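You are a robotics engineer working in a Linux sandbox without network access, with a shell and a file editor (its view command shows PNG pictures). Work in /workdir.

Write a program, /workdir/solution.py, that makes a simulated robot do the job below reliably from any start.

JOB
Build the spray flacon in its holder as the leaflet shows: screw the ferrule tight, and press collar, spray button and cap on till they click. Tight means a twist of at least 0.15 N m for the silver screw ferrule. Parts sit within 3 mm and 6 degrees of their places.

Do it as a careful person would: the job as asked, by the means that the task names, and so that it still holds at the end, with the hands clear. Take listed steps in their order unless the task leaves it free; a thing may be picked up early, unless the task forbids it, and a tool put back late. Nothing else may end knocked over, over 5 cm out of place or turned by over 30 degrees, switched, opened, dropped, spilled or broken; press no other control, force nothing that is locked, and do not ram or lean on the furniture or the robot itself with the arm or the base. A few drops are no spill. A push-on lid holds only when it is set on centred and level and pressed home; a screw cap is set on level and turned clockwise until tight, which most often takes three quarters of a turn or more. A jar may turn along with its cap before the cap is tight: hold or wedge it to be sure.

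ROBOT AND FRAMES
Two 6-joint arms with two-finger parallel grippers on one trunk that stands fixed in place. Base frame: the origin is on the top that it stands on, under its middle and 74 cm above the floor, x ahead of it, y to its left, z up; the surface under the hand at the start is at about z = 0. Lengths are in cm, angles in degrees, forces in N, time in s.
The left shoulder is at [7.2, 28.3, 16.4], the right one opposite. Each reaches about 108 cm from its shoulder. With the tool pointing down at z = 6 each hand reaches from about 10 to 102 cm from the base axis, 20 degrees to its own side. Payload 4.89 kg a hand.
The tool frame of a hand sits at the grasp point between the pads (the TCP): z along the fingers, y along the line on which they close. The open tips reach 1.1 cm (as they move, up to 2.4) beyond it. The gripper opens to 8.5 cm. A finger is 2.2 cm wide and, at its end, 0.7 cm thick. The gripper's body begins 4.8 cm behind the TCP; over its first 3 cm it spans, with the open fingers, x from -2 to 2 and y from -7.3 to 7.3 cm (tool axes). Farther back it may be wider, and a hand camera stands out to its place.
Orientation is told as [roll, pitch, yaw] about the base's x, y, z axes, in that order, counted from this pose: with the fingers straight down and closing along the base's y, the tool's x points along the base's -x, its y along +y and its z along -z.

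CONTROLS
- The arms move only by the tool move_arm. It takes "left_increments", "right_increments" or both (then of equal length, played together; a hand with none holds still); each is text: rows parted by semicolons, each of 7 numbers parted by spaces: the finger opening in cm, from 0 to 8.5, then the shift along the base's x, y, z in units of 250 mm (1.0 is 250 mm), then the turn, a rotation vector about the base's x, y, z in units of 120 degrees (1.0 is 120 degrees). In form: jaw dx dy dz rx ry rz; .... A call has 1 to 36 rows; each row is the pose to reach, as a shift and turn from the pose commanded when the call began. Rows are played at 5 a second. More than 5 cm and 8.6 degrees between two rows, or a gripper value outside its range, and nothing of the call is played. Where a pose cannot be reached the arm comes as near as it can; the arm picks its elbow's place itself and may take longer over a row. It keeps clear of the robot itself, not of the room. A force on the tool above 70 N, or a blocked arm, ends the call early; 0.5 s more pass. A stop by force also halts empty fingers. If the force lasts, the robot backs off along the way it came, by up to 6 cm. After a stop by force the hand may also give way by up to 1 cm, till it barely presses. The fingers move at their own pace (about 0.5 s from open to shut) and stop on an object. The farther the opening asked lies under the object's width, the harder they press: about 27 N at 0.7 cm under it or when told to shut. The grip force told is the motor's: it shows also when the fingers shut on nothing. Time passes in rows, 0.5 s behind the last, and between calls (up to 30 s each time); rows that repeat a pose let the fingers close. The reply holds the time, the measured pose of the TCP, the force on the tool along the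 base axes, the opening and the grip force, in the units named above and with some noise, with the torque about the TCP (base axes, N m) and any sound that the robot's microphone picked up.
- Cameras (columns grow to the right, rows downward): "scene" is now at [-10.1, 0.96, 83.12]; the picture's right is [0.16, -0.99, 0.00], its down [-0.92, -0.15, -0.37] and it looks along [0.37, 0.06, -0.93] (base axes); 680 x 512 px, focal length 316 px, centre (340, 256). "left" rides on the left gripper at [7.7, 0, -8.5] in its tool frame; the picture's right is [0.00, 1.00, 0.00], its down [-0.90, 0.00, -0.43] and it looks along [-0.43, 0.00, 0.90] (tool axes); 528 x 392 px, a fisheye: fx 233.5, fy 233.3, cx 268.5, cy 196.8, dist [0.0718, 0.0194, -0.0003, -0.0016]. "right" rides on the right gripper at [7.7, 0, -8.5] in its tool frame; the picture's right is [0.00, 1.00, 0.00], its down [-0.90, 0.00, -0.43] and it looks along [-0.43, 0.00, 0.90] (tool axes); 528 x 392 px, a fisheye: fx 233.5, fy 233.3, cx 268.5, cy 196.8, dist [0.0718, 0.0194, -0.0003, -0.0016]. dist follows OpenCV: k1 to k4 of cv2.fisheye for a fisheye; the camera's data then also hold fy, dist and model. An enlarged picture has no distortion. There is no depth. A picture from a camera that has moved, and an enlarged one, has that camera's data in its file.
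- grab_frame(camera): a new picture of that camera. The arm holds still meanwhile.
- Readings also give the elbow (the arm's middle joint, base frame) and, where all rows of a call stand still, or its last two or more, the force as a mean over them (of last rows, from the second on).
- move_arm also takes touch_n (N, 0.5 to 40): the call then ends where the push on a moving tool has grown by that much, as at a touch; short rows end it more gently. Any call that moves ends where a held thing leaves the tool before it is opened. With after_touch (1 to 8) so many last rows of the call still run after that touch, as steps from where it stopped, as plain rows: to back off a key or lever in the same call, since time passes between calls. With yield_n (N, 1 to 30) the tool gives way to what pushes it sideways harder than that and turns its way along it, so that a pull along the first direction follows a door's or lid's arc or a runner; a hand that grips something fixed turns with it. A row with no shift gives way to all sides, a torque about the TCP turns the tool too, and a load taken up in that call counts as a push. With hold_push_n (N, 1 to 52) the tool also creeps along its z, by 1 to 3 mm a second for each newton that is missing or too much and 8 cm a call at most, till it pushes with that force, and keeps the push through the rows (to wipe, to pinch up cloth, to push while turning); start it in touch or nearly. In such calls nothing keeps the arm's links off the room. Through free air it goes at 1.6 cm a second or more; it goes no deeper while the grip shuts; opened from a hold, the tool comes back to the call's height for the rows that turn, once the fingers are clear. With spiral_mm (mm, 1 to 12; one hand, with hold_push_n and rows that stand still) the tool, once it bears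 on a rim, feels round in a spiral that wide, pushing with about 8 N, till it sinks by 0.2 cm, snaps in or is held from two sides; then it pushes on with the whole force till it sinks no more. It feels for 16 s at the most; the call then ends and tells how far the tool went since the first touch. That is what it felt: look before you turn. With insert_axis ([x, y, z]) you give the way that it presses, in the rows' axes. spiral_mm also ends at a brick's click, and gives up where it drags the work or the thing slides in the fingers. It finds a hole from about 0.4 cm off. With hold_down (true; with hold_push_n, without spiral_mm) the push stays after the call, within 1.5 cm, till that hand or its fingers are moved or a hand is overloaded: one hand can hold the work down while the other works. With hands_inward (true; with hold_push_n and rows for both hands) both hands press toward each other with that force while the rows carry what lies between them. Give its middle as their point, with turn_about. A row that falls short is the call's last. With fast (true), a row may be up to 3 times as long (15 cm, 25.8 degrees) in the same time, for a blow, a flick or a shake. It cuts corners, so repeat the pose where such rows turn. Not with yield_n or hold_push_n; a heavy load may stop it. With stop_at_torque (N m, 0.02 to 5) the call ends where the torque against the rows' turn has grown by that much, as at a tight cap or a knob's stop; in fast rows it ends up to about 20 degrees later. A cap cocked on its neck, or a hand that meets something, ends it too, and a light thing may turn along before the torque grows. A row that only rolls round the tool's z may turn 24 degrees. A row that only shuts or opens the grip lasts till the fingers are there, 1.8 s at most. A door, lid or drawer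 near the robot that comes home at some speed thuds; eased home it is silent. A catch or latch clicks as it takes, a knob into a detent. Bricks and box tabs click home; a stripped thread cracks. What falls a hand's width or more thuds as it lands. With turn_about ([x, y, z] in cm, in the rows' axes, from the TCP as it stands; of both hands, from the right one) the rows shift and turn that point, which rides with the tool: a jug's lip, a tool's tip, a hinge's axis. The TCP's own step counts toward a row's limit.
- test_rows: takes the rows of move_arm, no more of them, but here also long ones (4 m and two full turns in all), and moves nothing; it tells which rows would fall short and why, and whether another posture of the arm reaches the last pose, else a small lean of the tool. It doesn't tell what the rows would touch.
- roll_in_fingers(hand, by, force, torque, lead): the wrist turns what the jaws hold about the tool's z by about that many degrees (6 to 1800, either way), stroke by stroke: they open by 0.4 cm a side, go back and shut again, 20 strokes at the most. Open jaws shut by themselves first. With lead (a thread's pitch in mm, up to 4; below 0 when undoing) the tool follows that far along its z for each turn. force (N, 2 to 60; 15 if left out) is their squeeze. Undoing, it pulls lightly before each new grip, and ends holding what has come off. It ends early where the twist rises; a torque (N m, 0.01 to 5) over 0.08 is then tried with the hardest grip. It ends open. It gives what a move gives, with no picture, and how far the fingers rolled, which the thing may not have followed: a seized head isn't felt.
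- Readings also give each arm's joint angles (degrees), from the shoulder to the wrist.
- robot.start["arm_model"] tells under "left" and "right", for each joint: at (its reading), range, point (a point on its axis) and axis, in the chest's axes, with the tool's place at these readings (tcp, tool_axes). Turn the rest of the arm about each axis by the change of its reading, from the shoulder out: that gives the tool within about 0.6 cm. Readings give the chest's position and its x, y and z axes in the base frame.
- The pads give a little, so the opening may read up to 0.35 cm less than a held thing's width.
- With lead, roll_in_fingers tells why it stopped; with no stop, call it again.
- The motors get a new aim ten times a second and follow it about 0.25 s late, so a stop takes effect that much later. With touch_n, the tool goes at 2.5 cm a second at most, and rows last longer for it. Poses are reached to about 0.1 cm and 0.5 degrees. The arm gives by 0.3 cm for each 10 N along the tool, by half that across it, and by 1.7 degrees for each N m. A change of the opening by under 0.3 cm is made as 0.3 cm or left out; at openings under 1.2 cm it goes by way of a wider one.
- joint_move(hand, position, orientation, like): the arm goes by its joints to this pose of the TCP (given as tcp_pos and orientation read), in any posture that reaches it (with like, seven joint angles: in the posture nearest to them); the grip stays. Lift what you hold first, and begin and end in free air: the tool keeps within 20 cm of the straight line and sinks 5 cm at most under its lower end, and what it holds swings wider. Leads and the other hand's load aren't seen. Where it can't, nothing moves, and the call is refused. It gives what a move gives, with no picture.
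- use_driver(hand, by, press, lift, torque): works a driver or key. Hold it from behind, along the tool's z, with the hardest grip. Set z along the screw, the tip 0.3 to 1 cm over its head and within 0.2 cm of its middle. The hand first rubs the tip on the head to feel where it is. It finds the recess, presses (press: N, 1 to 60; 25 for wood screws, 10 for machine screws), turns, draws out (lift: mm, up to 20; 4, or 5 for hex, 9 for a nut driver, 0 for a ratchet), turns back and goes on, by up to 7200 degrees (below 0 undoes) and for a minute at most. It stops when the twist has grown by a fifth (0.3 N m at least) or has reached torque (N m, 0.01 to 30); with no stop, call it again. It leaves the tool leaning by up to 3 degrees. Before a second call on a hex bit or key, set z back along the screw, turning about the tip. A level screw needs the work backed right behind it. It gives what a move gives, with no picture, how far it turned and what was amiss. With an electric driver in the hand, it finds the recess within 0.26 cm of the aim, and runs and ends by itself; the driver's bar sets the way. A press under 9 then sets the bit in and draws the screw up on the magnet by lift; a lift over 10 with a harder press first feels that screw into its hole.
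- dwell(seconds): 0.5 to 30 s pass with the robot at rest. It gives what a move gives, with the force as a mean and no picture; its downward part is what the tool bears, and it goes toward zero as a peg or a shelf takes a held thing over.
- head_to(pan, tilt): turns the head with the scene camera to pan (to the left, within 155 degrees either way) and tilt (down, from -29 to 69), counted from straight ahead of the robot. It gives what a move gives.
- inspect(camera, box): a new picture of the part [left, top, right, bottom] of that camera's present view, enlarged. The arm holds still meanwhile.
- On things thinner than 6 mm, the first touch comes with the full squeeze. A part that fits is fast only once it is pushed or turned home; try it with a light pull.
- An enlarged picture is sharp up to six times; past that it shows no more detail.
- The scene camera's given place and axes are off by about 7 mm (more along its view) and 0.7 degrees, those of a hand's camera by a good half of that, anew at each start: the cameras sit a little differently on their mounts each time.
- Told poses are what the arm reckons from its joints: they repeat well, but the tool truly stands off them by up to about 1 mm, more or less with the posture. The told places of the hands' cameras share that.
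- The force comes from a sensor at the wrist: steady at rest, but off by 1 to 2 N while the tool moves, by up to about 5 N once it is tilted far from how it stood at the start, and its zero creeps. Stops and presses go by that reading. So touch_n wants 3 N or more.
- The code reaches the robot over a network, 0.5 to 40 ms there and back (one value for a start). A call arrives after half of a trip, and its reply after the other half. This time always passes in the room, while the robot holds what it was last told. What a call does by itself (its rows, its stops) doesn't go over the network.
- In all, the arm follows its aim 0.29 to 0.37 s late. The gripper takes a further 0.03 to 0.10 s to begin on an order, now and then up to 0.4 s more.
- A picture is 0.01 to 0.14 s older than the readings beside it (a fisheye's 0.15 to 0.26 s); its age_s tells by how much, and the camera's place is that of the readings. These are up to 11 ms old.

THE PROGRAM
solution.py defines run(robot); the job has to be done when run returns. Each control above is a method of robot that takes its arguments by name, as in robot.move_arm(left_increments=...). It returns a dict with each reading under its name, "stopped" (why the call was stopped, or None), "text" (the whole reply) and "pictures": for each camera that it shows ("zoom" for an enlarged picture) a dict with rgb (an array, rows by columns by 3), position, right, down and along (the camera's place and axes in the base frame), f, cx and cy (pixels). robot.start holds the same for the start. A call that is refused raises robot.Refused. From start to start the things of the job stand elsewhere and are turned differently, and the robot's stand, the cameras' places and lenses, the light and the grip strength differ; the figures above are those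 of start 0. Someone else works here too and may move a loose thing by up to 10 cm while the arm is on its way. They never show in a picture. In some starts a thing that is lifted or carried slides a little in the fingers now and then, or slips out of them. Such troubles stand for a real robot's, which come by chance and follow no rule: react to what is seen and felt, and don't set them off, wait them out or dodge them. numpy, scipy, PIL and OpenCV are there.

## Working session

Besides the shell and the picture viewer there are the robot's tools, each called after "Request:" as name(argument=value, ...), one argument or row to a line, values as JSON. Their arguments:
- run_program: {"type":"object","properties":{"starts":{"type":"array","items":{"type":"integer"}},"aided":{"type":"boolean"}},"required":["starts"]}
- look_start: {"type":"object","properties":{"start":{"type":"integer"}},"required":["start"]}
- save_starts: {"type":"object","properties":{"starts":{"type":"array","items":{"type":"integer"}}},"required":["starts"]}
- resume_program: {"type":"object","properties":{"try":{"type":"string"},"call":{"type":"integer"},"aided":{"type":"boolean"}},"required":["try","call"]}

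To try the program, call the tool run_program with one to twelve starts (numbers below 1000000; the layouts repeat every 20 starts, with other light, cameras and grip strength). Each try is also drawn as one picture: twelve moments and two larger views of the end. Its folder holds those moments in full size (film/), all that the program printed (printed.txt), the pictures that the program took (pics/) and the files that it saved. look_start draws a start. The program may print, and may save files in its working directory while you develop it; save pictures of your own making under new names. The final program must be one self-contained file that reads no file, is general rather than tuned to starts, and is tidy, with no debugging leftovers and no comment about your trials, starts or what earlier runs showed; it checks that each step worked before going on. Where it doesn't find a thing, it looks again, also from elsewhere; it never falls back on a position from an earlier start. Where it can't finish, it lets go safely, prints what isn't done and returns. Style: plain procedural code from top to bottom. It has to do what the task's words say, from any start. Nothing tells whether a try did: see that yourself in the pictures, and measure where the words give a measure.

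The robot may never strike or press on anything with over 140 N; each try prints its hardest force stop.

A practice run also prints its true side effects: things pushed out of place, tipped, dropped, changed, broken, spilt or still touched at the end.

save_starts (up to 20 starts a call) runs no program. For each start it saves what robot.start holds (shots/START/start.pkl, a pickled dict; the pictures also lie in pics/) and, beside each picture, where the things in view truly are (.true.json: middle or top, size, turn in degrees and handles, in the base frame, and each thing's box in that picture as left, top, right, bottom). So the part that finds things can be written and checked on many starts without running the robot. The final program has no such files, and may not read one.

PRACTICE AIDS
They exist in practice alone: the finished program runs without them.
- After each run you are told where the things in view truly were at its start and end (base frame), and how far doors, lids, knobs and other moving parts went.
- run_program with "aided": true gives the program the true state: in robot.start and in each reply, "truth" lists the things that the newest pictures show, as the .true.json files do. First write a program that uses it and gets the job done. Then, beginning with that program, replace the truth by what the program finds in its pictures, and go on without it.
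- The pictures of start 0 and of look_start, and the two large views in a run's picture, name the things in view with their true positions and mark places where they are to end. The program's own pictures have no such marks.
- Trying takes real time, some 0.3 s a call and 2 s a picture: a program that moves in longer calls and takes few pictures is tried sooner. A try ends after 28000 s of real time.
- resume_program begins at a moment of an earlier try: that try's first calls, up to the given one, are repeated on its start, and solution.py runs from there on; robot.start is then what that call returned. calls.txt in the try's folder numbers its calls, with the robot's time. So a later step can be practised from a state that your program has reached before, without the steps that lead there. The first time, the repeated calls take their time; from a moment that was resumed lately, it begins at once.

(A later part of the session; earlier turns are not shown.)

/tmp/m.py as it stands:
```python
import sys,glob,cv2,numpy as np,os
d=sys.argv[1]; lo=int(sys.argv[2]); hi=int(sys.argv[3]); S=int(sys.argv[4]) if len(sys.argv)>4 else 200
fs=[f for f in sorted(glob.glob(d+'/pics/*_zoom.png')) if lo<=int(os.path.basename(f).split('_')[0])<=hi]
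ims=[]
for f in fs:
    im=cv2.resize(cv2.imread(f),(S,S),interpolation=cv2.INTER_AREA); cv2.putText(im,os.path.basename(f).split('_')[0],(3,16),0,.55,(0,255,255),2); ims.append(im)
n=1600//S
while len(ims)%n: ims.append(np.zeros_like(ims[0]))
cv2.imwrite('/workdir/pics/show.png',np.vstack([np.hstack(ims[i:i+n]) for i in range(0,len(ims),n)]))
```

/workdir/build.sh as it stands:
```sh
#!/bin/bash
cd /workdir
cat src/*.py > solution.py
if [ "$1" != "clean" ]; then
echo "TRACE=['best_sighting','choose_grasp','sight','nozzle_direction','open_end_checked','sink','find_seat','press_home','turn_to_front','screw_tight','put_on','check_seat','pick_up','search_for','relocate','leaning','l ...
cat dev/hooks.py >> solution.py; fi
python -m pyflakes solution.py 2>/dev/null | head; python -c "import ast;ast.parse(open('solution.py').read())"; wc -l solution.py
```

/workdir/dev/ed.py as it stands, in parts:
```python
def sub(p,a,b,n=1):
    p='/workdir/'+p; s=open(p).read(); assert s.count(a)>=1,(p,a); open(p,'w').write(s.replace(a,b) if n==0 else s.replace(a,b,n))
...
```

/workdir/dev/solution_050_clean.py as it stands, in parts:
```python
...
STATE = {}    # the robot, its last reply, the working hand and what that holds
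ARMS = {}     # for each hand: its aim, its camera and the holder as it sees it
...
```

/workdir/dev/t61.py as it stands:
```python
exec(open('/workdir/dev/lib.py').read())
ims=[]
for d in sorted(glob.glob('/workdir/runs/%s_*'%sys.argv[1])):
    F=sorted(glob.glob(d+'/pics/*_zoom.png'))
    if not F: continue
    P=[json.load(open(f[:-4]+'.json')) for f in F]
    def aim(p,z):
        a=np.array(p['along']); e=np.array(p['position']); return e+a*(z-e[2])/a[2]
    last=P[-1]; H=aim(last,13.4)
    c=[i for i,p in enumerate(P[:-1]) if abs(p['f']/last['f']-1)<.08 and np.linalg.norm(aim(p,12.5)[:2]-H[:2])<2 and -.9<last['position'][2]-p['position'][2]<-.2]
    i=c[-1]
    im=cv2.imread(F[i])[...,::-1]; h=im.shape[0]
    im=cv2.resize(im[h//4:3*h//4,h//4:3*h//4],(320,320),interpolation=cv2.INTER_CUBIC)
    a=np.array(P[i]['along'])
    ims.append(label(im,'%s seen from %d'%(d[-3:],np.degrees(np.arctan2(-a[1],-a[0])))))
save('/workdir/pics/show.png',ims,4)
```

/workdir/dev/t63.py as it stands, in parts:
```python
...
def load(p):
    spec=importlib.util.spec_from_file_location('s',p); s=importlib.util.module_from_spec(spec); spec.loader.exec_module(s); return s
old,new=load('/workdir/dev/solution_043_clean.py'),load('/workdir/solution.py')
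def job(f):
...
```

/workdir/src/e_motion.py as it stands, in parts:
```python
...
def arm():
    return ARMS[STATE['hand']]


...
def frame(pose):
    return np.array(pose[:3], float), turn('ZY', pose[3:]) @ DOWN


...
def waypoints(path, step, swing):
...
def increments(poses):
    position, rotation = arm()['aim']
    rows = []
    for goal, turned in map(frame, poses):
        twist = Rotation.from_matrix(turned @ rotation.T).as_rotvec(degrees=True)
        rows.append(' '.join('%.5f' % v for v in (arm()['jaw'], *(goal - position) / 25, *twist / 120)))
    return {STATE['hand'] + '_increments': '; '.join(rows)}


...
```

Request:
run_program(
  starts=[823,824,825,826,827,829,830,831,832,833,834,835],
)

```text
start 823: the program ran to its end; ended at 591 s after 308 calls; force stops 0; side effects: none; picture: runs/053_start823/film.png
truly, at the start (base frame, cm): leather sleeve middle [46.9, 22.2, 1.8], turned -5.0 degrees; square flacon middle [24.5, 23.1, 4.5], turned 104.0 degrees; gold shoulder plate middle [4.2, 9.9, 0.6], turned -57.0 degrees; blue neck insert middle [37.5, 12.8, 0.8], turned -28.0 degrees; dip tube pump middle [37.0, 20.5, 5.8], turned -90.0 degrees; silver screw ferrule middle [14.7, -6.1, 1.3], turned 178.0 degrees; gold collar middle [15.4, -13.1, 1.6], turned 135.0 degrees; black spray button middle [30.8, -24.4, 0.7], turned 131.0 degrees; walnut cap middle [16.5, 6.8, 1.9], turned -53.0 degrees; flacon leaflet middle [53.9, -6.6, 13.3], turned -88.0 degrees; red hose coupling middle [32.9, 48.5, 0.8], turned -90.0 degrees; red hose coupling middle [32.9, 58.5, 0.8], turned -90.0 degrees
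truly, at the end (base frame, cm): leather sleeve middle [28.0, 6.5, 2.6], turned -91.0 degrees; square flacon middle [28.1, 6.5, 5.7], turned 89.0 degrees; gold shoulder plate middle [28.1, 6.5, 8.1], turned -91.0 degrees; blue neck insert middle [28.1, 6.5, 10.0], turned -29.0 degrees; dip tube pump middle [28.0, 6.5, 7.7], turned -91.0 degrees; gold collar middle [28.1, 6.5, 10.3], turned 15.0 degrees; walnut cap middle [28.1, 6.5, 11.8], turned -30.0 degrees; flacon leaflet middle [53.9, -6.6, 13.3], turned -88.0 degrees
The ferrule has slipped out of the fingers.
The flacon is built.

start 824: the program ran to its end; ended at 515 s after 306 calls; force stops 0; side effects: none; picture: runs/053_start824/film.png
truly, at the start (base frame, cm): leather sleeve middle [20.0, 8.9, 1.8], turned -102.0 degrees; square flacon middle [22.9, -12.3, 4.5], turned 140.0 degrees; gold shoulder plate middle [39.5, -9.0, 0.6], turned -41.0 degrees; blue neck insert middle [28.8, -24.1, 0.8], turned -94.0 degrees; dip tube pump middle [37.0, 10.5, 5.8], turned -90.0 degrees; silver screw ferrule middle [12.0, -25.2, 1.3], turned -57.0 degrees; gold collar middle [14.7, -1.5, 1.6], turned -168.0 degrees; black spray button middle [31.6, 7.7, 0.7], turned 41.0 degrees; walnut cap middle [35.9, -22.7, 1.9], turned -80.0 degrees; flacon leaflet middle [54.8, -13.6, 13.3], turned -92.0 degrees; red hose coupling middle [32.9, 38.5, 0.8], turned -90.0 degrees
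truly, at the end (base frame, cm): leather sleeve middle [28.0, -3.6, 2.6], turned -90.0 degrees; square flacon middle [28.0, -3.6, 5.7], turned 90.0 degrees; gold shoulder plate middle [28.0, -3.7, 8.1], turned -90.0 degrees; blue neck insert middle [28.1, -3.6, 10.0], turned -91.0 degrees; dip tube pump middle [28.1, -3.6, 7.7], turned -88.0 degrees; silver screw ferrule middle [28.0, -3.6, 10.4], turned 125.0 degrees; gold collar middle [28.0, -3.6, 10.3], turned -167.0 degrees; black spray button middle [28.1, -3.6, 12.9], turned -92.0 degrees; walnut cap middle [28.0, -3.6, 11.8], turned -90.0 degrees; flacon leaflet middle [54.8, -13.6, 13.3], turned -92.0 degrees
The flacon is built.

start 825: the program ran to its end; ended at 464 s after 256 calls; force stops 0; side effects: none; picture: runs/053_start825/film.png
truly, at the start (base frame, cm): leather sleeve middle [10.2, 21.6, 1.8], turned -53.0 degrees; square flacon middle [30.3, -2.0, 4.5], turned 8.0 degrees; gold shoulder plate middle [21.1, -13.5, 0.6], turned -58.0 degrees; blue neck insert middle [16.4, -6.0, 0.8], turned -114.0 degrees; dip tube pump middle [32.0, 15.5, 5.8], turned -90.0 degrees; silver screw ferrule middle [30.8, 11.5, 1.3], turned -168.0 degrees; gold collar middle [9.8, -18.1, 1.6], turned 7.0 degrees; walnut cap middle [16.6, -31.4, 1.9], turned 54.0 degrees; flacon leaflet middle [49.4, -4.6, 13.3], turned -93.0 degrees
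truly, at the end (base frame, cm): leather sleeve middle [23.0, 1.5, 2.6], turned 89.0 degrees; square flacon middle [23.0, 1.5, 5.7], turned 89.0 degrees; gold shoulder plate middle [23.0, 1.5, 8.1], turned -91.0 degrees; blue neck insert middle [23.0, 1.4, 10.0], turned -116.0 degrees; dip tube pump middle [23.0, 1.5, 7.7], turned -92.0 degrees; silver screw ferrule middle [23.0, 1.5, 10.4], turned -35.0 degrees; gold collar middle [23.0, 1.5, 10.3], turned -22.0 degrees; walnut cap middle [23.0, 1.5, 11.8], turned 30.0 degrees; flacon leaflet middle [49.4, -4.6, 13.3], turned -93.0 degrees
The flacon is built.

start 826: the program ran to its end; ended at 438 s after 234 calls; force stops 0; side effects: none; picture: runs/053_start826/film.png
truly, at the start (base frame, cm): leather sleeve middle [40.0, 13.8, 1.8], turned -149.0 degrees; square flacon middle [20.6, 3.8, 4.5], turned 81.0 degrees; gold shoulder plate middle [36.4, 27.1, 0.6], turned -75.0 degrees; blue neck insert middle [24.6, 17.9, 0.8], turned 117.0 degrees; dip tube pump middle [47.0, 10.5, 5.8], turned -90.0 degrees; silver screw ferrule middle [29.8, -1.7, 1.3], turned 49.0 degrees; gold collar middle [22.8, -22.6, 1.6], turned 90.0 degrees; black spray button middle [14.8, -4.8, 0.7], turned 158.0 degrees; walnut cap middle [21.2, -3.9, 1.9], turned 126.0 degrees; red hose coupling middle [42.9, 38.5, 0.8], turned -90.0 degrees; flacon leaflet middle [60.3, 2.3, 13.3], turned -89.0 degrees; red hose coupling middle [42.9, 48.5, 0.8], turned -90.0 degrees; blue hose coupling middle [42.9, 56.5, 0.8], turned -90.0 degrees
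truly, at the end (base frame, cm): leather sleeve middle [38.0, -3.5, 2.6], turned -90.0 degrees; square flacon middle [38.0, -3.5, 5.7], turned 90.0 degrees; gold shoulder plate middle [38.0, -3.4, 8.1], turned -90.0 degrees; blue neck insert middle [38.0, -3.5, 10.0], turned 105.0 degrees; dip tube pump middle [38.0, -3.5, 7.7], turned -87.0 degrees; silver screw ferrule middle [38.0, -3.5, 10.4], turned -105.0 degrees; gold collar middle [38.0, -3.5, 10.3], turned 1.0 degrees; walnut cap middle [38.0, -3.5, 11.8], turned 90.0 degrees; flacon leaflet middle [60.3, 2.3, 13.3], turned -89.0 degrees
The flacon is built.

start 827: the program ran to its end; ended at 390 s after 215 calls; force stops 0; side effects: none; picture: runs/053_start827/film.png
truly, at the start (base frame, cm): leather sleeve middle [47.3, 31.5, 1.8], turned 123.0 degrees; square flacon middle [36.4, 25.5, 4.5], turned 140.0 degrees; gold shoulder plate middle [29.7, -8.7, 0.6], turned 153.0 degrees; blue neck insert middle [22.3, 5.5, 0.8], turned 53.0 degrees; dip tube pump middle [47.0, 15.5, 5.8], turned -90.0 degrees; silver screw ferrule middle [42.7, -11.0, 1.3], turned -108.0 degrees; gold collar middle [17.5, -1.9, 1.6], turned 53.0 degrees; black spray button middle [48.3, -18.7, 0.7], turned -86.0 degrees; walnut cap middle [27.8, 6.6, 1.9], turned -92.0 degrees; flacon leaflet middle [62.3, -1.8, 13.3], turned -88.0 degrees; red hose coupling middle [42.9, 43.5, 0.8], turned -90.0 degrees; red hose coupling middle [42.9, 53.5, 0.8], turned -90.0 degrees; blue hose coupling middle [42.9, 61.5, 0.8], turned -90.0 degrees
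truly, at the end (base frame, cm): leather sleeve middle [38.0, 1.5, 2.6], turned 90.0 degrees; square flacon middle [38.1, 1.5, 5.7], turned 90.0 degrees; gold shoulder plate middle [38.1, 1.5, 8.1], turned 90.0 degrees; blue neck insert middle [38.1, 1.5, 10.0], turned 52.0 degrees; dip tube pump middle [38.1, 1.5, 7.7], turned -88.0 degrees; silver screw ferrule middle [38.1, 1.5, 10.4], turned 27.0 degrees; gold collar middle [38.1, 1.5, 10.3], turned 50.0 degrees; black spray button middle [38.1, 1.5, 12.9], turned -90.0 degrees; walnut cap middle [38.1, 1.5, 11.8], turned -30.0 degrees; flacon leaflet middle [62.3, -1.8, 13.3], turned -88.0 degrees
The flacon is built.

start 829: the program ran to its end; ended at 567 s after 306 calls; force stops 0; side effects: none; picture: runs/053_start829/film.png
truly, at the start (base frame, cm): leather sleeve middle [33.1, -7.9, 1.8], turned 91.0 degrees; square flacon middle [42.9, 20.7, 4.5], turned -48.0 degrees; gold shoulder plate middle [10.6, -0.9, 0.6], turned 142.0 degrees; blue neck insert middle [20.8, 3.8, 0.8], turned -80.0 degrees; dip tube pump middle [32.0, 5.5, 5.8], turned -90.0 degrees; silver screw ferrule middle [6.1, -9.0, 1.3], turned -61.0 degrees; gold collar middle [4.4, -21.1, 1.6], turned 46.0 degrees; black spray button middle [33.2, -17.9, 0.7], turned -165.0 degrees; walnut cap middle [17.9, -23.0, 1.9], turned -72.0 degrees; flacon leaflet middle [48.7, -7.9, 13.3], turned -92.0 degrees
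truly, at the end (base frame, cm): leather sleeve middle [23.0, -8.5, 2.6], turned 90.0 degrees; square flacon middle [22.9, -8.6, 5.7], turned -90.0 degrees; gold shoulder plate middle [22.9, -8.6, 8.1], turned -90.0 degrees; blue neck insert middle [23.0, -8.6, 10.0], turned -81.0 degrees; dip tube pump middle [23.0, -8.6, 7.7], turned -92.0 degrees; gold collar middle [22.9, -8.6, 10.3], turned 61.0 degrees; black spray button middle [23.0, -8.6, 12.9], turned -93.0 degrees; walnut cap middle [22.9, -8.6, 11.8], turned -150.0 degrees; flacon leaflet middle [48.7, -7.9, 13.3], turned -92.0 degrees
The cap has slipped out of the fingers.
The flacon is built.

start 830: the program ran to its end; ended at 406 s after 223 calls; force stops 0; side effects: none; picture: runs/053_start830/film.png
truly, at the start (base frame, cm): leather sleeve middle [40.8, 13.0, 1.8], turned 6.0 degrees; square flacon middle [24.5, -6.9, 4.5], turned 172.0 degrees; gold shoulder plate middle [29.3, 11.5, 0.6], turned -122.0 degrees; blue neck insert middle [49.2, 28.1, 0.8], turned 174.0 degrees; dip tube pump middle [47.0, 15.5, 5.8], turned -90.0 degrees; silver screw ferrule middle [48.8, -2.7, 1.3], turned 152.0 degrees; gold collar middle [18.1, -14.8, 1.6], turned 47.0 degrees; black spray button middle [29.3, -23.4, 0.7], turned -122.0 degrees; walnut cap middle [20.1, 2.7, 1.9], turned -89.0 degrees; flacon leaflet middle [63.9, -4.4, 13.3], turned -85.0 degrees; red hose coupling middle [42.9, 43.5, 0.8], turned -90.0 degrees; red hose coupling middle [42.9, 53.5, 0.8], turned -90.0 degrees
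truly, at the end (base frame, cm): leather sleeve middle [38.0, 1.5, 2.6], turned 90.0 degrees; square flacon middle [38.1, 1.5, 5.7], turned 90.0 degrees; gold shoulder plate middle [38.1, 1.5, 8.1], turned -90.0 degrees; blue neck insert middle [38.1, 1.5, 10.0], turned 177.0 degrees; dip tube pump middle [38.1, 1.5, 7.7], turned -89.0 degrees; silver screw ferrule middle [38.1, 1.5, 10.4], turned -53.0 degrees; gold collar middle [38.1, 1.5, 10.3], turned 46.0 degrees; black spray button middle [38.1, 1.5, 12.9], turned -93.0 degrees; walnut cap middle [38.1, 1.5, 11.8], turned -30.0 degrees; flacon leaflet middle [63.9, -4.4, 13.3], turned -85.0 degrees
The flacon is built.

start 831: the program ran to its end; ended at 612 s after 298 calls; force stops 0; side effects: none; picture: runs/053_start831/film.png
truly, at the start (base frame, cm): leather sleeve middle [26.7, -6.2, 1.8], turned 56.0 degrees; square flacon middle [49.5, 27.3, 4.5], turned -28.0 degrees; gold shoulder plate middle [28.8, 17.6, 0.6], turned 26.0 degrees; blue neck insert middle [31.8, -13.0, 0.8], turned -172.0 degrees; dip tube pump middle [47.0, 15.5, 5.8], turned -90.0 degrees; silver screw ferrule middle [15.0, 16.0, 1.3], turned 155.0 degrees; gold collar middle [24.8, 9.8, 1.6], turned 131.0 degrees; black spray button middle [31.7, 11.5, 0.7], turned -89.0 degrees; walnut cap middle [29.7, -22.9, 1.9], turned 100.0 degrees; flacon leaflet middle [53.6, -10.3, 13.3], turned -101.0 degrees; red hose coupling middle [42.9, 43.5, 0.8], turned -90.0 degrees; red hose coupling middle [42.9, 53.5, 0.8], turned -90.0 degrees; blue hose coupling middle [42.9, 61.5, 0.8], turned -90.0 degrees
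truly, at the end (base frame, cm): leather sleeve middle [38.0, 1.5, 2.6], turned 89.0 degrees; square flacon middle [38.0, 1.5, 5.7], turned -91.0 degrees; gold shoulder plate middle [38.1, 1.5, 8.1], turned -91.0 degrees; blue neck insert middle [38.0, 1.5, 10.0], turned 159.0 degrees; dip tube pump middle [38.0, 1.5, 7.7], turned -75.0 degrees; gold collar middle [38.0, 1.5, 10.3], turned 56.0 degrees; black spray button middle [38.0, 1.5, 12.9], turned -89.0 degrees; walnut cap middle [38.0, 1.5, 11.8], turned 30.0 degrees; flacon leaflet middle [53.6, -10.3, 13.3], turned -101.0 degrees
The plate has slipped out of the fingers.
The flacon is built.

start 832: the program ran to its end; ended at 495 s after 265 calls; force stops 0; side effects: none; picture: runs/053_start832/film.png
truly, at the start (base frame, cm): leather sleeve middle [26.8, 19.3, 1.8], turned -24.0 degrees; square flacon middle [41.4, -0.8, 4.5], turned -44.0 degrees; gold shoulder plate middle [35.2, 32.4, 0.6], turned 159.0 degrees; blue neck insert middle [14.8, 19.3, 0.8], turned -160.0 degrees; dip tube pump middle [47.0, 25.5, 5.8], turned -90.0 degrees; silver screw ferrule middle [29.7, 9.3, 1.3], turned -80.0 degrees; gold collar middle [17.9, -14.9, 1.6], turned 132.0 degrees; black spray button middle [46.5, 10.2, 0.7], turned 162.0 degrees; walnut cap middle [49.6, -2.8, 1.9], turned 140.0 degrees; flacon leaflet middle [65.3, 10.3, 13.3], turned -90.0 degrees; red hose coupling middle [42.9, 53.5, 0.8], turned -90.0 degrees; red hose coupling middle [42.9, 63.5, 0.8], turned -90.0 degrees
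truly, at the end (base frame, cm): leather sleeve middle [38.0, 11.5, 2.6], turned -91.0 degrees; square flacon middle [38.1, 11.4, 5.7], turned -91.0 degrees; gold shoulder plate middle [38.0, 11.4, 8.1], turned 89.0 degrees; blue neck insert middle [38.1, 11.5, 10.0], turned -163.0 degrees; dip tube pump middle [38.1, 11.5, 7.7], turned -91.0 degrees; silver screw ferrule middle [38.1, 11.4, 10.4], turned 149.0 degrees; gold collar middle [38.1, 11.4, 10.3], turned 102.0 degrees; black spray button middle [38.1, 11.5, 12.9], turned -91.0 degrees; walnut cap middle [38.1, 11.4, 11.8], turned 90.0 degrees; flacon leaflet middle [65.3, 10.3, 13.3], turned -90.0 degrees
The flacon is built.

start 833: the program ran to its end; ended at 461 s after 263 calls; force stops 0; side effects: none; picture: runs/053_start833/film.png
truly, at the start (base frame, cm): leather sleeve middle [25.6, -20.8, 1.8], turned 111.0 degrees; square flacon middle [23.1, 12.2, 4.5], turned 80.0 degrees; gold shoulder plate middle [10.4, -2.2, 0.6], turned 104.0 degrees; blue neck insert middle [29.4, 16.7, 0.8], turned -93.0 degrees; dip tube pump middle [42.0, 5.5, 5.8], turned -90.0 degrees; silver screw ferrule middle [32.0, -31.2, 1.3], turned 78.0 degrees; gold collar middle [26.2, 2.5, 1.6], turned -133.0 degrees; black spray button middle [25.4, -34.1, 0.7], turned 150.0 degrees; walnut cap middle [25.8, -40.6, 1.9], turned -63.0 degrees; flacon leaflet middle [57.8, -0.3, 13.3], turned -91.0 degrees
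truly, at the end (base frame, cm): leather sleeve middle [33.0, -8.5, 2.6], turned 89.0 degrees; square flacon middle [33.0, -8.6, 5.7], turned 90.0 degrees; gold shoulder plate middle [33.1, -8.6, 8.1], turned 89.0 degrees; blue neck insert middle [33.0, -8.6, 10.0], turned -108.0 degrees; dip tube pump middle [33.1, -8.6, 7.7], turned -92.0 degrees; silver screw ferrule middle [33.0, -8.6, 10.4], turned -72.0 degrees; gold collar middle [33.0, -8.6, 10.3], turned -133.0 degrees; black spray button middle [33.1, -8.6, 12.9], turned -90.0 degrees; walnut cap middle [33.0, -8.6, 11.8], turned -30.0 degrees; flacon leaflet middle [57.8, -0.3, 13.3], turned -91.0 degrees
The button has slipped out of the fingers.
The flacon is built.

start 834: the program ran to its end; ended at 468 s after 254 calls; force stops 0; side effects: none; picture: runs/053_start834/film.png
truly, at the start (base frame, cm): leather sleeve middle [30.8, 33.4, 1.8], turned 13.0 degrees; square flacon middle [38.8, 21.1, 4.5], turned 105.0 degrees; gold shoulder plate middle [30.1, 18.8, 0.6], turned -120.0 degrees; blue neck insert middle [19.0, -1.7, 0.8], turned -50.0 degrees; dip tube pump middle [47.0, 20.5, 5.8], turned -90.0 degrees; silver screw ferrule middle [26.7, 3.8, 1.3], turned -128.0 degrees; gold collar middle [45.6, 2.5, 1.6], turned -123.0 degrees; black spray button middle [34.1, -8.7, 0.7], turned -161.0 degrees; walnut cap middle [45.8, -9.9, 1.9], turned 58.0 degrees; red hose coupling middle [42.9, 48.5, 0.8], turned -90.0 degrees; flacon leaflet middle [64.4, 13.1, 13.3], turned -86.0 degrees; red hose coupling middle [42.9, 58.5, 0.8], turned -90.0 degrees; blue hose coupling middle [42.9, 66.5, 0.8], turned -90.0 degrees
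truly, at the end (base frame, cm): leather sleeve middle [38.0, 6.5, 2.6], turned 90.0 degrees; square flacon middle [38.1, 6.5, 5.7], turned 90.0 degrees; gold shoulder plate middle [38.1, 6.5, 8.1], turned -90.0 degrees; blue neck insert middle [38.1, 6.5, 10.0], turned -50.0 degrees; dip tube pump middle [38.1, 6.5, 7.7], turned -87.0 degrees; silver screw ferrule middle [38.1, 6.5, 10.4], turned -36.0 degrees; gold collar middle [38.1, 6.5, 10.3], turned -137.0 degrees; black spray button middle [38.1, 6.5, 12.9], turned -88.0 degrees; walnut cap middle [38.1, 6.5, 11.8], turned 30.0 degrees; flacon leaflet middle [64.4, 13.1, 13.3], turned -86.0 degrees
The flacon is built.

start 835: the program ran to its end; ended at 447 s after 228 calls; force stops 0; side effects: none; picture: runs/053_start835/film.png
truly, at the start (base frame, cm): leather sleeve middle [24.4, -14.9, 1.8], turned 128.0 degrees; square flacon middle [38.0, 6.7, 4.5], turned 108.0 degrees; gold shoulder plate middle [49.6, 18.8, 0.6], turned -88.0 degrees; blue neck insert middle [43.6, 17.4, 0.8], turned 96.0 degrees; dip tube pump middle [47.0, 5.5, 5.8], turned -90.0 degrees; silver screw ferrule middle [30.1, -31.1, 1.3], turned 86.0 degrees; gold collar middle [50.7, -23.5, 1.6], turned 46.0 degrees; walnut cap middle [42.5, -34.9, 1.9], turned -55.0 degrees; flacon leaflet middle [65.2, -17.7, 13.3], turned -91.0 degrees; red hose coupling middle [42.9, 33.5, 0.8], turned -90.0 degrees
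truly, at the end (base frame, cm): leather sleeve middle [38.0, -8.5, 2.6], turned 90.0 degrees; square flacon middle [38.1, -8.4, 5.7], turned 90.0 degrees; gold shoulder plate middle [38.1, -8.4, 8.1], turned -90.0 degrees; blue neck insert middle [38.1, -8.5, 10.0], turned 96.0 degrees; dip tube pump middle [38.1, -8.5, 7.7], turned -90.0 degrees; silver screw ferrule middle [38.1, -8.4, 10.4], turned -91.0 degrees; gold collar middle [38.1, -8.4, 10.3], turned 45.0 degrees; walnut cap middle [38.1, -8.4, 11.8], turned -90.0 degrees; flacon leaflet middle [65.2, -17.7, 13.3], turned -91.0 degrees
The flacon is built.
```

```bash
cd /workdir; cp solution.py dev/solution_053_clean.py; rm -rf dev/src_053; cp -r src dev/src_053; python dev/t61.py 053; cp pics/show.png pics/show2.png; python /tmp/m.py runs/053_start824 50 900 114
```

```text
(no output)
```

View /workdir/pics/show2.png

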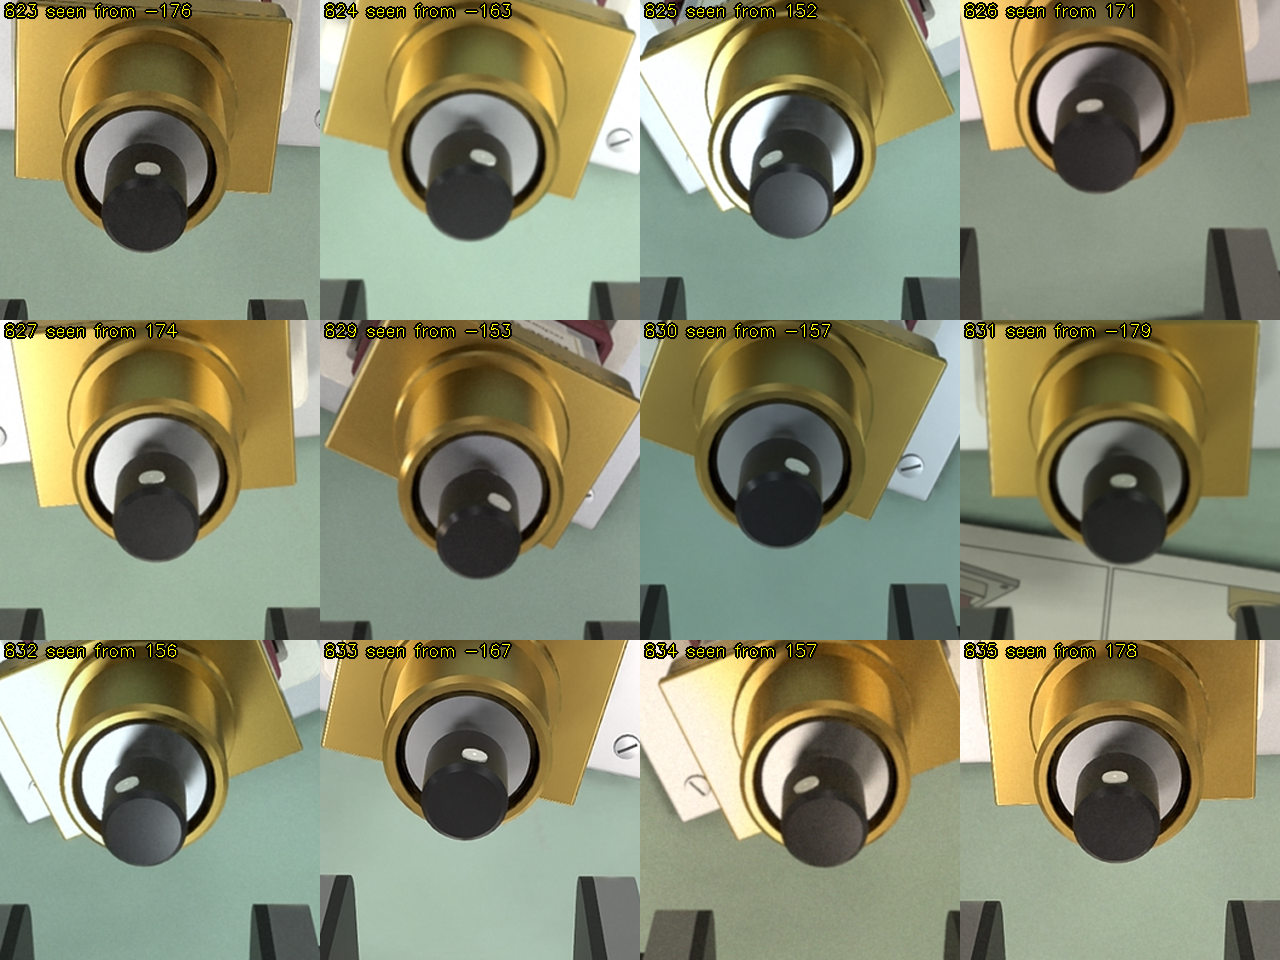

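View /workdir/pics/show.png

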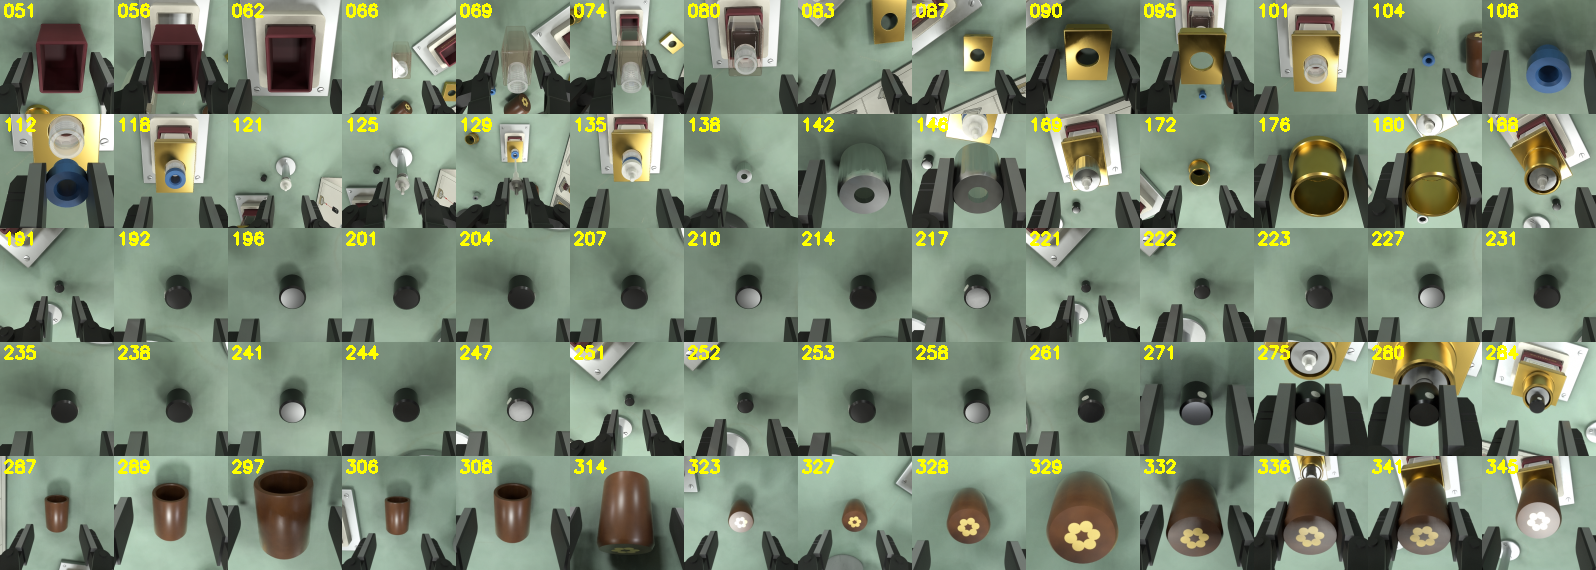

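```bash
cd /workdir; python - <<'EOF'
import json,glob,numpy as np,os
for run,lo,hi in (('053_start824',191,271),('043_start816',195,225),('050_start804',180,270)):
    out=[]
    for f in sorted(glob.glob(f'/workdir/runs/{run}/pics/*_zoom.json')):
        n=int(os.path.basename(f).split('_')[0])
        if lo<=n<=hi:
            j=json.load(open(f)); a=j['along']; out.append('%d:%d z%.0f'%(n,np.degrees(np.arctan2(-a[1],-a[0])),j['position'][2]))
    print(run,' | '.join(out))
EOF
paste <(grep inspect runs/053_start824/calls.txt | awk '{print $1,$2}') <(ls runs/053_start824/pics | grep zoom.png) | sed -n 41,42p; sed -n 160,192p runs/053_start824/calls.txt | awk '{printf "%s %s %s | ", $1,$2,$4}'
```

```text
053_start824 191:-135 z15 | 192:-135 z15 | 196:104 z15 | 201:164 z15 | 204:44 z15 | 207:74 z15 | 210:135 z15 | 214:-165 z15 | 217:-105 z15 | 221:-135 z15 | 222:-134 z15 | 223:-134 z15 | 227:104 z15 | 231:164 z15 | 235:45 z15 | 238:74 z15 | 241:134 z15 | 244:-164 z15 | 247:-105 z15 | 251:-134 z15 | 252:-134 z15 | 253:-134 z15 | 258:104 z15 | 261:-74 z15 | 271:-29 z11
043_start816 195:-60 z15 | 196:-60 z15 | 200:179 z15 | 204:-120 z15 | 207:120 z15 | 211:150 z15 | 214:-149 z15 | 217:-89 z15 | 220:-30 z15 | 225:-59 z11
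050_start804 185:-119 z25 | 189:-134 z15 | 190:-134 z15 | 194:104 z15 | 198:164 z15 | 201:44 z15 | 205:74 z15 | 208:134 z15 | 211:-165 z15 | 214:-104 z15 | 218:-134 z15 | 219:-134 z15 | 220:-134 z15 | 225:105 z15 | 228:-74 z15 | 237:-29 z11 | 241:-160 z26 | 245:-163 z24 | 249:-163 z28 | 252:-80 z18 | 254:-79 z18 | 262:-79 z11
158 295.0	188_zoom.png
161 298.8	191_zoom.png
160 298.7 move_arm | 161 298.8 inspect | 162 299.0 inspect | 163 299.3 test_rows | 164 299.4 test_rows | 165 303.9 move_arm | 166 303.9 inspect | 167 304.2 test_rows | 168 304.3 test_rows | 169 307.4 move_arm | 170 307.4 inspect | 171 307.6 test_rows | 172 312.1 move_arm | 173 312.1 inspect | 174 312.3 test_rows | 175 314.2 move_arm | 176 314.2 inspect | 177 314.4 test_rows | 178 317.4 move_arm | 179 317.5 inspect | 180 317.7 test_rows | 181 320.8 move_arm | 182 320.8 inspect | 183 321.0 test_rows | 184 323.7 move_arm | 185 323.7 inspect | 186 324.0 test_rows | 187 325.3 test_rows | 188 327.2 move_arm | 189 327.2 inspect | 190 328.4 inspect | 191 328.6 inspect | 192 328.9 test_rows | 
```

```bash
cd /workdir; cat > solution.py <<'EOF'
def run(robot):
    print(robot.start['text'][:60])
    for total in (30, 60, 90, 120):
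        n = total // 30
        rows = '; '.join('2.8 0 0 0 0 0 %.4f' % (30 * (k + 1) / 120) for k in range(n))
        print(total, robot.test_rows(right_increments=rows)['text'][:600])
    print(robot.dwell(seconds=.5)['text'][300:800])
EOF
```

```text
(no output)
```

Request:
resume_program(
  try="053_start824",
  call=162,
)

```text
start 824: the program ran to its end; ended at 300 s after 5 calls; force stops 0; side effects: none; picture: runs/054_start824/film.png
truly, at the start (base frame, cm): leather sleeve middle [20.0, 8.9, 1.8], turned -102.0 degrees; square flacon middle [22.9, -12.3, 4.5], turned 140.0 degrees; gold shoulder plate middle [39.5, -9.0, 0.6], turned -41.0 degrees; blue neck insert middle [28.8, -24.1, 0.8], turned -94.0 degrees; dip tube pump middle [37.0, 10.5, 5.8], turned -90.0 degrees; silver screw ferrule middle [12.0, -25.2, 1.3], turned -57.0 degrees; gold collar middle [14.7, -1.5, 1.6], turned -168.0 degrees; black spray button middle [31.6, 7.7, 0.7], turned 41.0 degrees; walnut cap middle [35.9, -22.7, 1.9], turned -80.0 degrees; flacon leaflet middle [54.8, -13.6, 13.3], turned -92.0 degrees; red hose coupling middle [32.9, 38.5, 0.8], turned -90.0 degrees
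truly, at the end (base frame, cm): leather sleeve middle [28.0, -3.5, 2.6], turned -90.0 degrees; square flacon middle [28.0, -3.6, 5.7], turned 90.0 degrees; gold shoulder plate middle [28.0, -3.6, 8.1], turned -90.0 degrees; blue neck insert middle [28.1, -3.6, 10.0], turned -92.0 degrees; dip tube pump middle [28.1, -3.6, 7.7], turned -89.0 degrees; silver screw ferrule middle [28.0, -3.6, 10.4], turned 125.0 degrees; gold collar middle [28.0, -3.6, 10.3], turned -168.0 degrees; black spray button middle [31.6, 7.7, 0.7], turned 41.0 degrees; walnut cap middle [35.9, -22.7, 1.9], turned -80.0 degrees; flacon leaflet middle [54.8, -13.6, 13.3], turned -92.0 degrees; red hose coupling middle [32.9, 38.5, 0.8], turned -90.0 degrees; red hose coupling middle [32.9, 48.5, 0.8], turned -90.0 degrees
5.87 times; it has an f, cx and cy of its own
30 every row is in reach
60 every row is in reach
90 every row is in reach
120 every row is in reach
.99, 39.71, 58.79]
right_tcp_pos: [-19.92, -86.72, 40.04]
right_orientation: [0.2, 0.1, -134.9]
right_wrist_force: [-0.4, 0.3, 0.3]
right_mean force: [-0.35, 0.31, 0.43]
right_torque: [-0.05, -0.06, 0.0]
right_grip_width: 8.53
right_grip_force: 0.0
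right_joint angles: [-135.2, 1.5, 0.0, 80.6, 82.0, 89.8, -0.3]
right_elbow: [5.71, -43.33, 58.91]
chest position: [0.0, 0.01, 16.41]
chest axes: [[1.0, 0.0, 0.0], [0.0, 1.0, 0.0], [0.0, 0.0, 1.0]]
head pan, tilt: [-19.9, 66.1]
```

```bash
cd /workdir; cat > solution.py <<'EOF'
import numpy as np
def run(robot):
    for total in (60, 75, 90, -180, -210, -240):
        n = int(np.ceil(abs(total) / 30))
        rows = '; '.join('2.8 0 0 0 0 0 %.4f' % (total / n * (k + 1) / 120) for k in range(n))
        print(total, robot.test_rows(left_increments=rows)['text'][:600])
    print(robot.dwell(seconds=.5)['text'][:330])
EOF
```

```text
(no output)
```

Request:
resume_program(
  try="053_start824",
  call=162,
)

```text
start 824: the program ran to its end; ended at 300 s after 7 calls; force stops 0; side effects: none; picture: runs/055_start824/film.png
truly, at the start (base frame, cm): leather sleeve middle [20.0, 8.9, 1.8], turned -102.0 degrees; square flacon middle [22.9, -12.3, 4.5], turned 140.0 degrees; gold shoulder plate middle [39.5, -9.0, 0.6], turned -41.0 degrees; blue neck insert middle [28.8, -24.1, 0.8], turned -94.0 degrees; dip tube pump middle [37.0, 10.5, 5.8], turned -90.0 degrees; silver screw ferrule middle [12.0, -25.2, 1.3], turned -57.0 degrees; gold collar middle [14.7, -1.5, 1.6], turned -168.0 degrees; black spray button middle [31.6, 7.7, 0.7], turned 41.0 degrees; walnut cap middle [35.9, -22.7, 1.9], turned -80.0 degrees; flacon leaflet middle [54.8, -13.6, 13.3], turned -92.0 degrees; red hose coupling middle [32.9, 38.5, 0.8], turned -90.0 degrees
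truly, at the end (base frame, cm): leather sleeve middle [28.0, -3.5, 2.6], turned -90.0 degrees; square flacon middle [28.0, -3.6, 5.7], turned 90.0 degrees; gold shoulder plate middle [28.0, -3.6, 8.1], turned -90.0 degrees; silver screw ferrule middle [28.0, -3.6, 10.4], turned 125.0 degrees; gold collar middle [28.0, -3.6, 10.3], turned -168.0 degrees; black spray button middle [31.6, 7.7, 0.7], turned 41.0 degrees; walnut cap middle [35.9, -22.7, 1.9], turned -80.0 degrees; flacon leaflet middle [54.8, -13.6, 13.3], turned -92.0 degrees; red hose coupling middle [32.9, 38.5, 0.8], turned -90.0 degrees; red hose coupling middle [32.9, 48.5, 0.8], turned -90.0 degrees
60 every row is in reach
75 every row is in reach
90 every row is in reach
-180 every row is in reach
-210 every row is in reach
-240 every row is in reach
t: 300.2
left_tcp_pos: [31.64, 7.78, 6.79]
left_orientation: [0.0, -0.2, 44.6]
left_wrist_force: [0.2, -0.4, 0.9]
left_mean force: [0.17, -0.34, 1.03]
left_torque: [0.05, 0.05, 0.01]
left_grip_width: 2.79
left_grip_force: 0.1
left_joint angles: [35.0, 4.0, 0.0, 131.2, 135.3, 90.2, 79.6]
left_elbow: [7.99, 39.71, 58.8]
right_tcp_
```

```bash
cd /workdir; cat > solution.py <<'EOF'
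import numpy as np
def run(robot):
    for total in (-170, -210, -240):
        n = int(np.ceil(abs(total) / 30))
        rows = '; '.join('2.8 0 0 0 0 0 %.4f' % (((total / n * (k + 1) + 180) % 360 - 180) / 120) for k in range(n))
        print('wrapped', total, robot.test_rows(left_increments=rows)['text'][:400])
    rows = '; '.join('2.8 0 0 0 0 0 %.4f' % (-8 * (k + 1) / 120) for k in range(30))
    print(robot.move_arm(left_increments=rows)['text'][:330])
EOF
```

```text
(no output)
```

Request:
resume_program(
  try="053_start824",
  call=162,
)

```text
start 824: the program ran to its end; ended at 306 s after 4 calls; force stops 0; side effects: none; picture: runs/056_start824/film.png
truly, at the start (base frame, cm): leather sleeve middle [20.0, 8.9, 1.8], turned -102.0 degrees; square flacon middle [22.9, -12.3, 4.5], turned 140.0 degrees; gold shoulder plate middle [39.5, -9.0, 0.6], turned -41.0 degrees; blue neck insert middle [28.8, -24.1, 0.8], turned -94.0 degrees; dip tube pump middle [37.0, 10.5, 5.8], turned -90.0 degrees; silver screw ferrule middle [12.0, -25.2, 1.3], turned -57.0 degrees; gold collar middle [14.7, -1.5, 1.6], turned -168.0 degrees; black spray button middle [31.6, 7.7, 0.7], turned 41.0 degrees; walnut cap middle [35.9, -22.7, 1.9], turned -80.0 degrees; flacon leaflet middle [54.8, -13.6, 13.3], turned -92.0 degrees; red hose coupling middle [32.9, 38.5, 0.8], turned -90.0 degrees
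truly, at the end (base frame, cm): leather sleeve middle [28.0, -3.5, 2.6], turned -90.0 degrees; square flacon middle [28.0, -3.6, 5.7], turned 90.0 degrees; gold shoulder plate middle [28.0, -3.6, 8.1], turned -90.0 degrees; silver screw ferrule middle [28.0, -3.6, 10.4], turned 125.0 degrees; gold collar middle [28.0, -3.6, 10.3], turned -168.0 degrees; black spray button middle [31.6, 7.7, 0.7], turned 41.0 degrees; walnut cap middle [35.9, -22.7, 1.9], turned -80.0 degrees; flacon leaflet middle [54.8, -13.6, 13.3], turned -92.0 degrees; red hose coupling middle [32.9, 38.5, 0.8], turned -90.0 degrees; red hose coupling middle [32.9, 48.5, 0.8], turned -90.0 degrees
wrapped -170 every row is in reach
wrapped -210 left hand would fall short: row 7 (row 7: joint 6 at its end (1 is at the shoulder); short by 0.2 cm and 54.0 degrees; another posture of the arm reaches the last pose)
wrapped -240 left hand would fall short: row 7, 8 (row 7: joint 6 at its end (1 is at the shoulder); short by 0.2 cm and 54.0 degrees; another posture of the arm reaches the last pose)
t: 305.8
left_tcp_pos: [31.62, 7.75, 6.79]
left_orientation: [-0.3, -0.3, 164.6]
left_wrist_force: [0.0, -0.3, 0.6]
left_torque: [0.05, 0.02, 0.01]
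left_grip_width: 2.79
left_grip_force: 0.1
left_joint angles: [35.0, 4.2, 0.0, 130.8, 134.6, 90.2, -160.3]
left_elbow: [8.09, 39.59, 58.79]
right_tcp_pos: [-19.9, -86.69, 40.06]
righ
```

```bash
cd /workdir; cat > /tmp/e.py <<'EOF'
exec(open('dev/ed.py').read())
sub('src/e_motion.py','''    position, rotation = arm()['aim']
    rows = []
    for goal, turned in map(frame, poses):
        twist = Rotation.from_matrix(turned @ rotation.T).as_rotvec(degrees=True)
''','''    """The rows for a run of poses; past half a turn their rotation vector goes on growing and does not flip."""
    position, rotation = arm()['aim']
    rows, twist = [], np.zeros(3)
    for goal, turned in map(frame, poses):
        short = Rotation.from_matrix(turned @ rotation.T).as_rotvec(degrees=True)
        long = short * (1 - 360 / (np.linalg.norm(short) + 1e-9))
        twist = long if np.linalg.norm(long - twist) < np.linalg.norm(short - twist) else short
''')
EOF
python /tmp/e.py; ./build.sh clean; awk 'length>120' solution.py; python - <<'EOF'
import numpy as np, importlib.util
spec=importlib.util.spec_from_file_location('s','/workdir/solution.py'); s=importlib.util.module_from_spec(spec); spec.loader.exec_module(s)
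p=np.array([30,0,10,80.,-30]); s.STATE['hand']='left'; s.ARMS['left']={'pose':p,'aim':s.frame(p),'jaw':3}
print(s.increments(s.waypoints([np.array([30,0,10,-230.,60])],12,30))['left_increments'].replace('; ','\n'))
print(s.increments([p,p]))
EOF
```

```text
1742 solution.py
3.00000 0.00000 0.00000 0.00000 -0.06287 0.02811 -0.23445
3.00000 0.00000 0.00000 0.00000 -0.11161 0.08777 -0.46639
3.00000 0.00000 0.00000 0.00000 -0.13712 0.17723 -0.69290
3.00000 0.00000 0.00000 0.00000 -0.12867 0.29400 -0.90997
3.00000 0.00000 0.00000 0.00000 -0.07296 0.43388 -1.11163
3.00000 0.00000 0.00000 0.00000 0.04684 0.58913 -1.28823
3.00000 0.00000 0.00000 0.00000 0.25125 0.74500 -1.42353
3.00000 0.00000 0.00000 0.00000 0.56131 0.87341 -1.49008
3.00000 0.00000 0.00000 0.00000 0.98503 0.92442 -1.44461
3.00000 0.00000 0.00000 0.00000 1.48279 0.82500 -1.23479
3.00000 0.00000 0.00000 0.00000 1.92561 0.51597 -0.84251
{'left_increments': '3.00000 0.00000 0.00000 0.00000 0.00000 0.00000 0.00000; 3.00000 0.00000 0.00000 0.00000 0.00000 0.00000 0.00000'}
```

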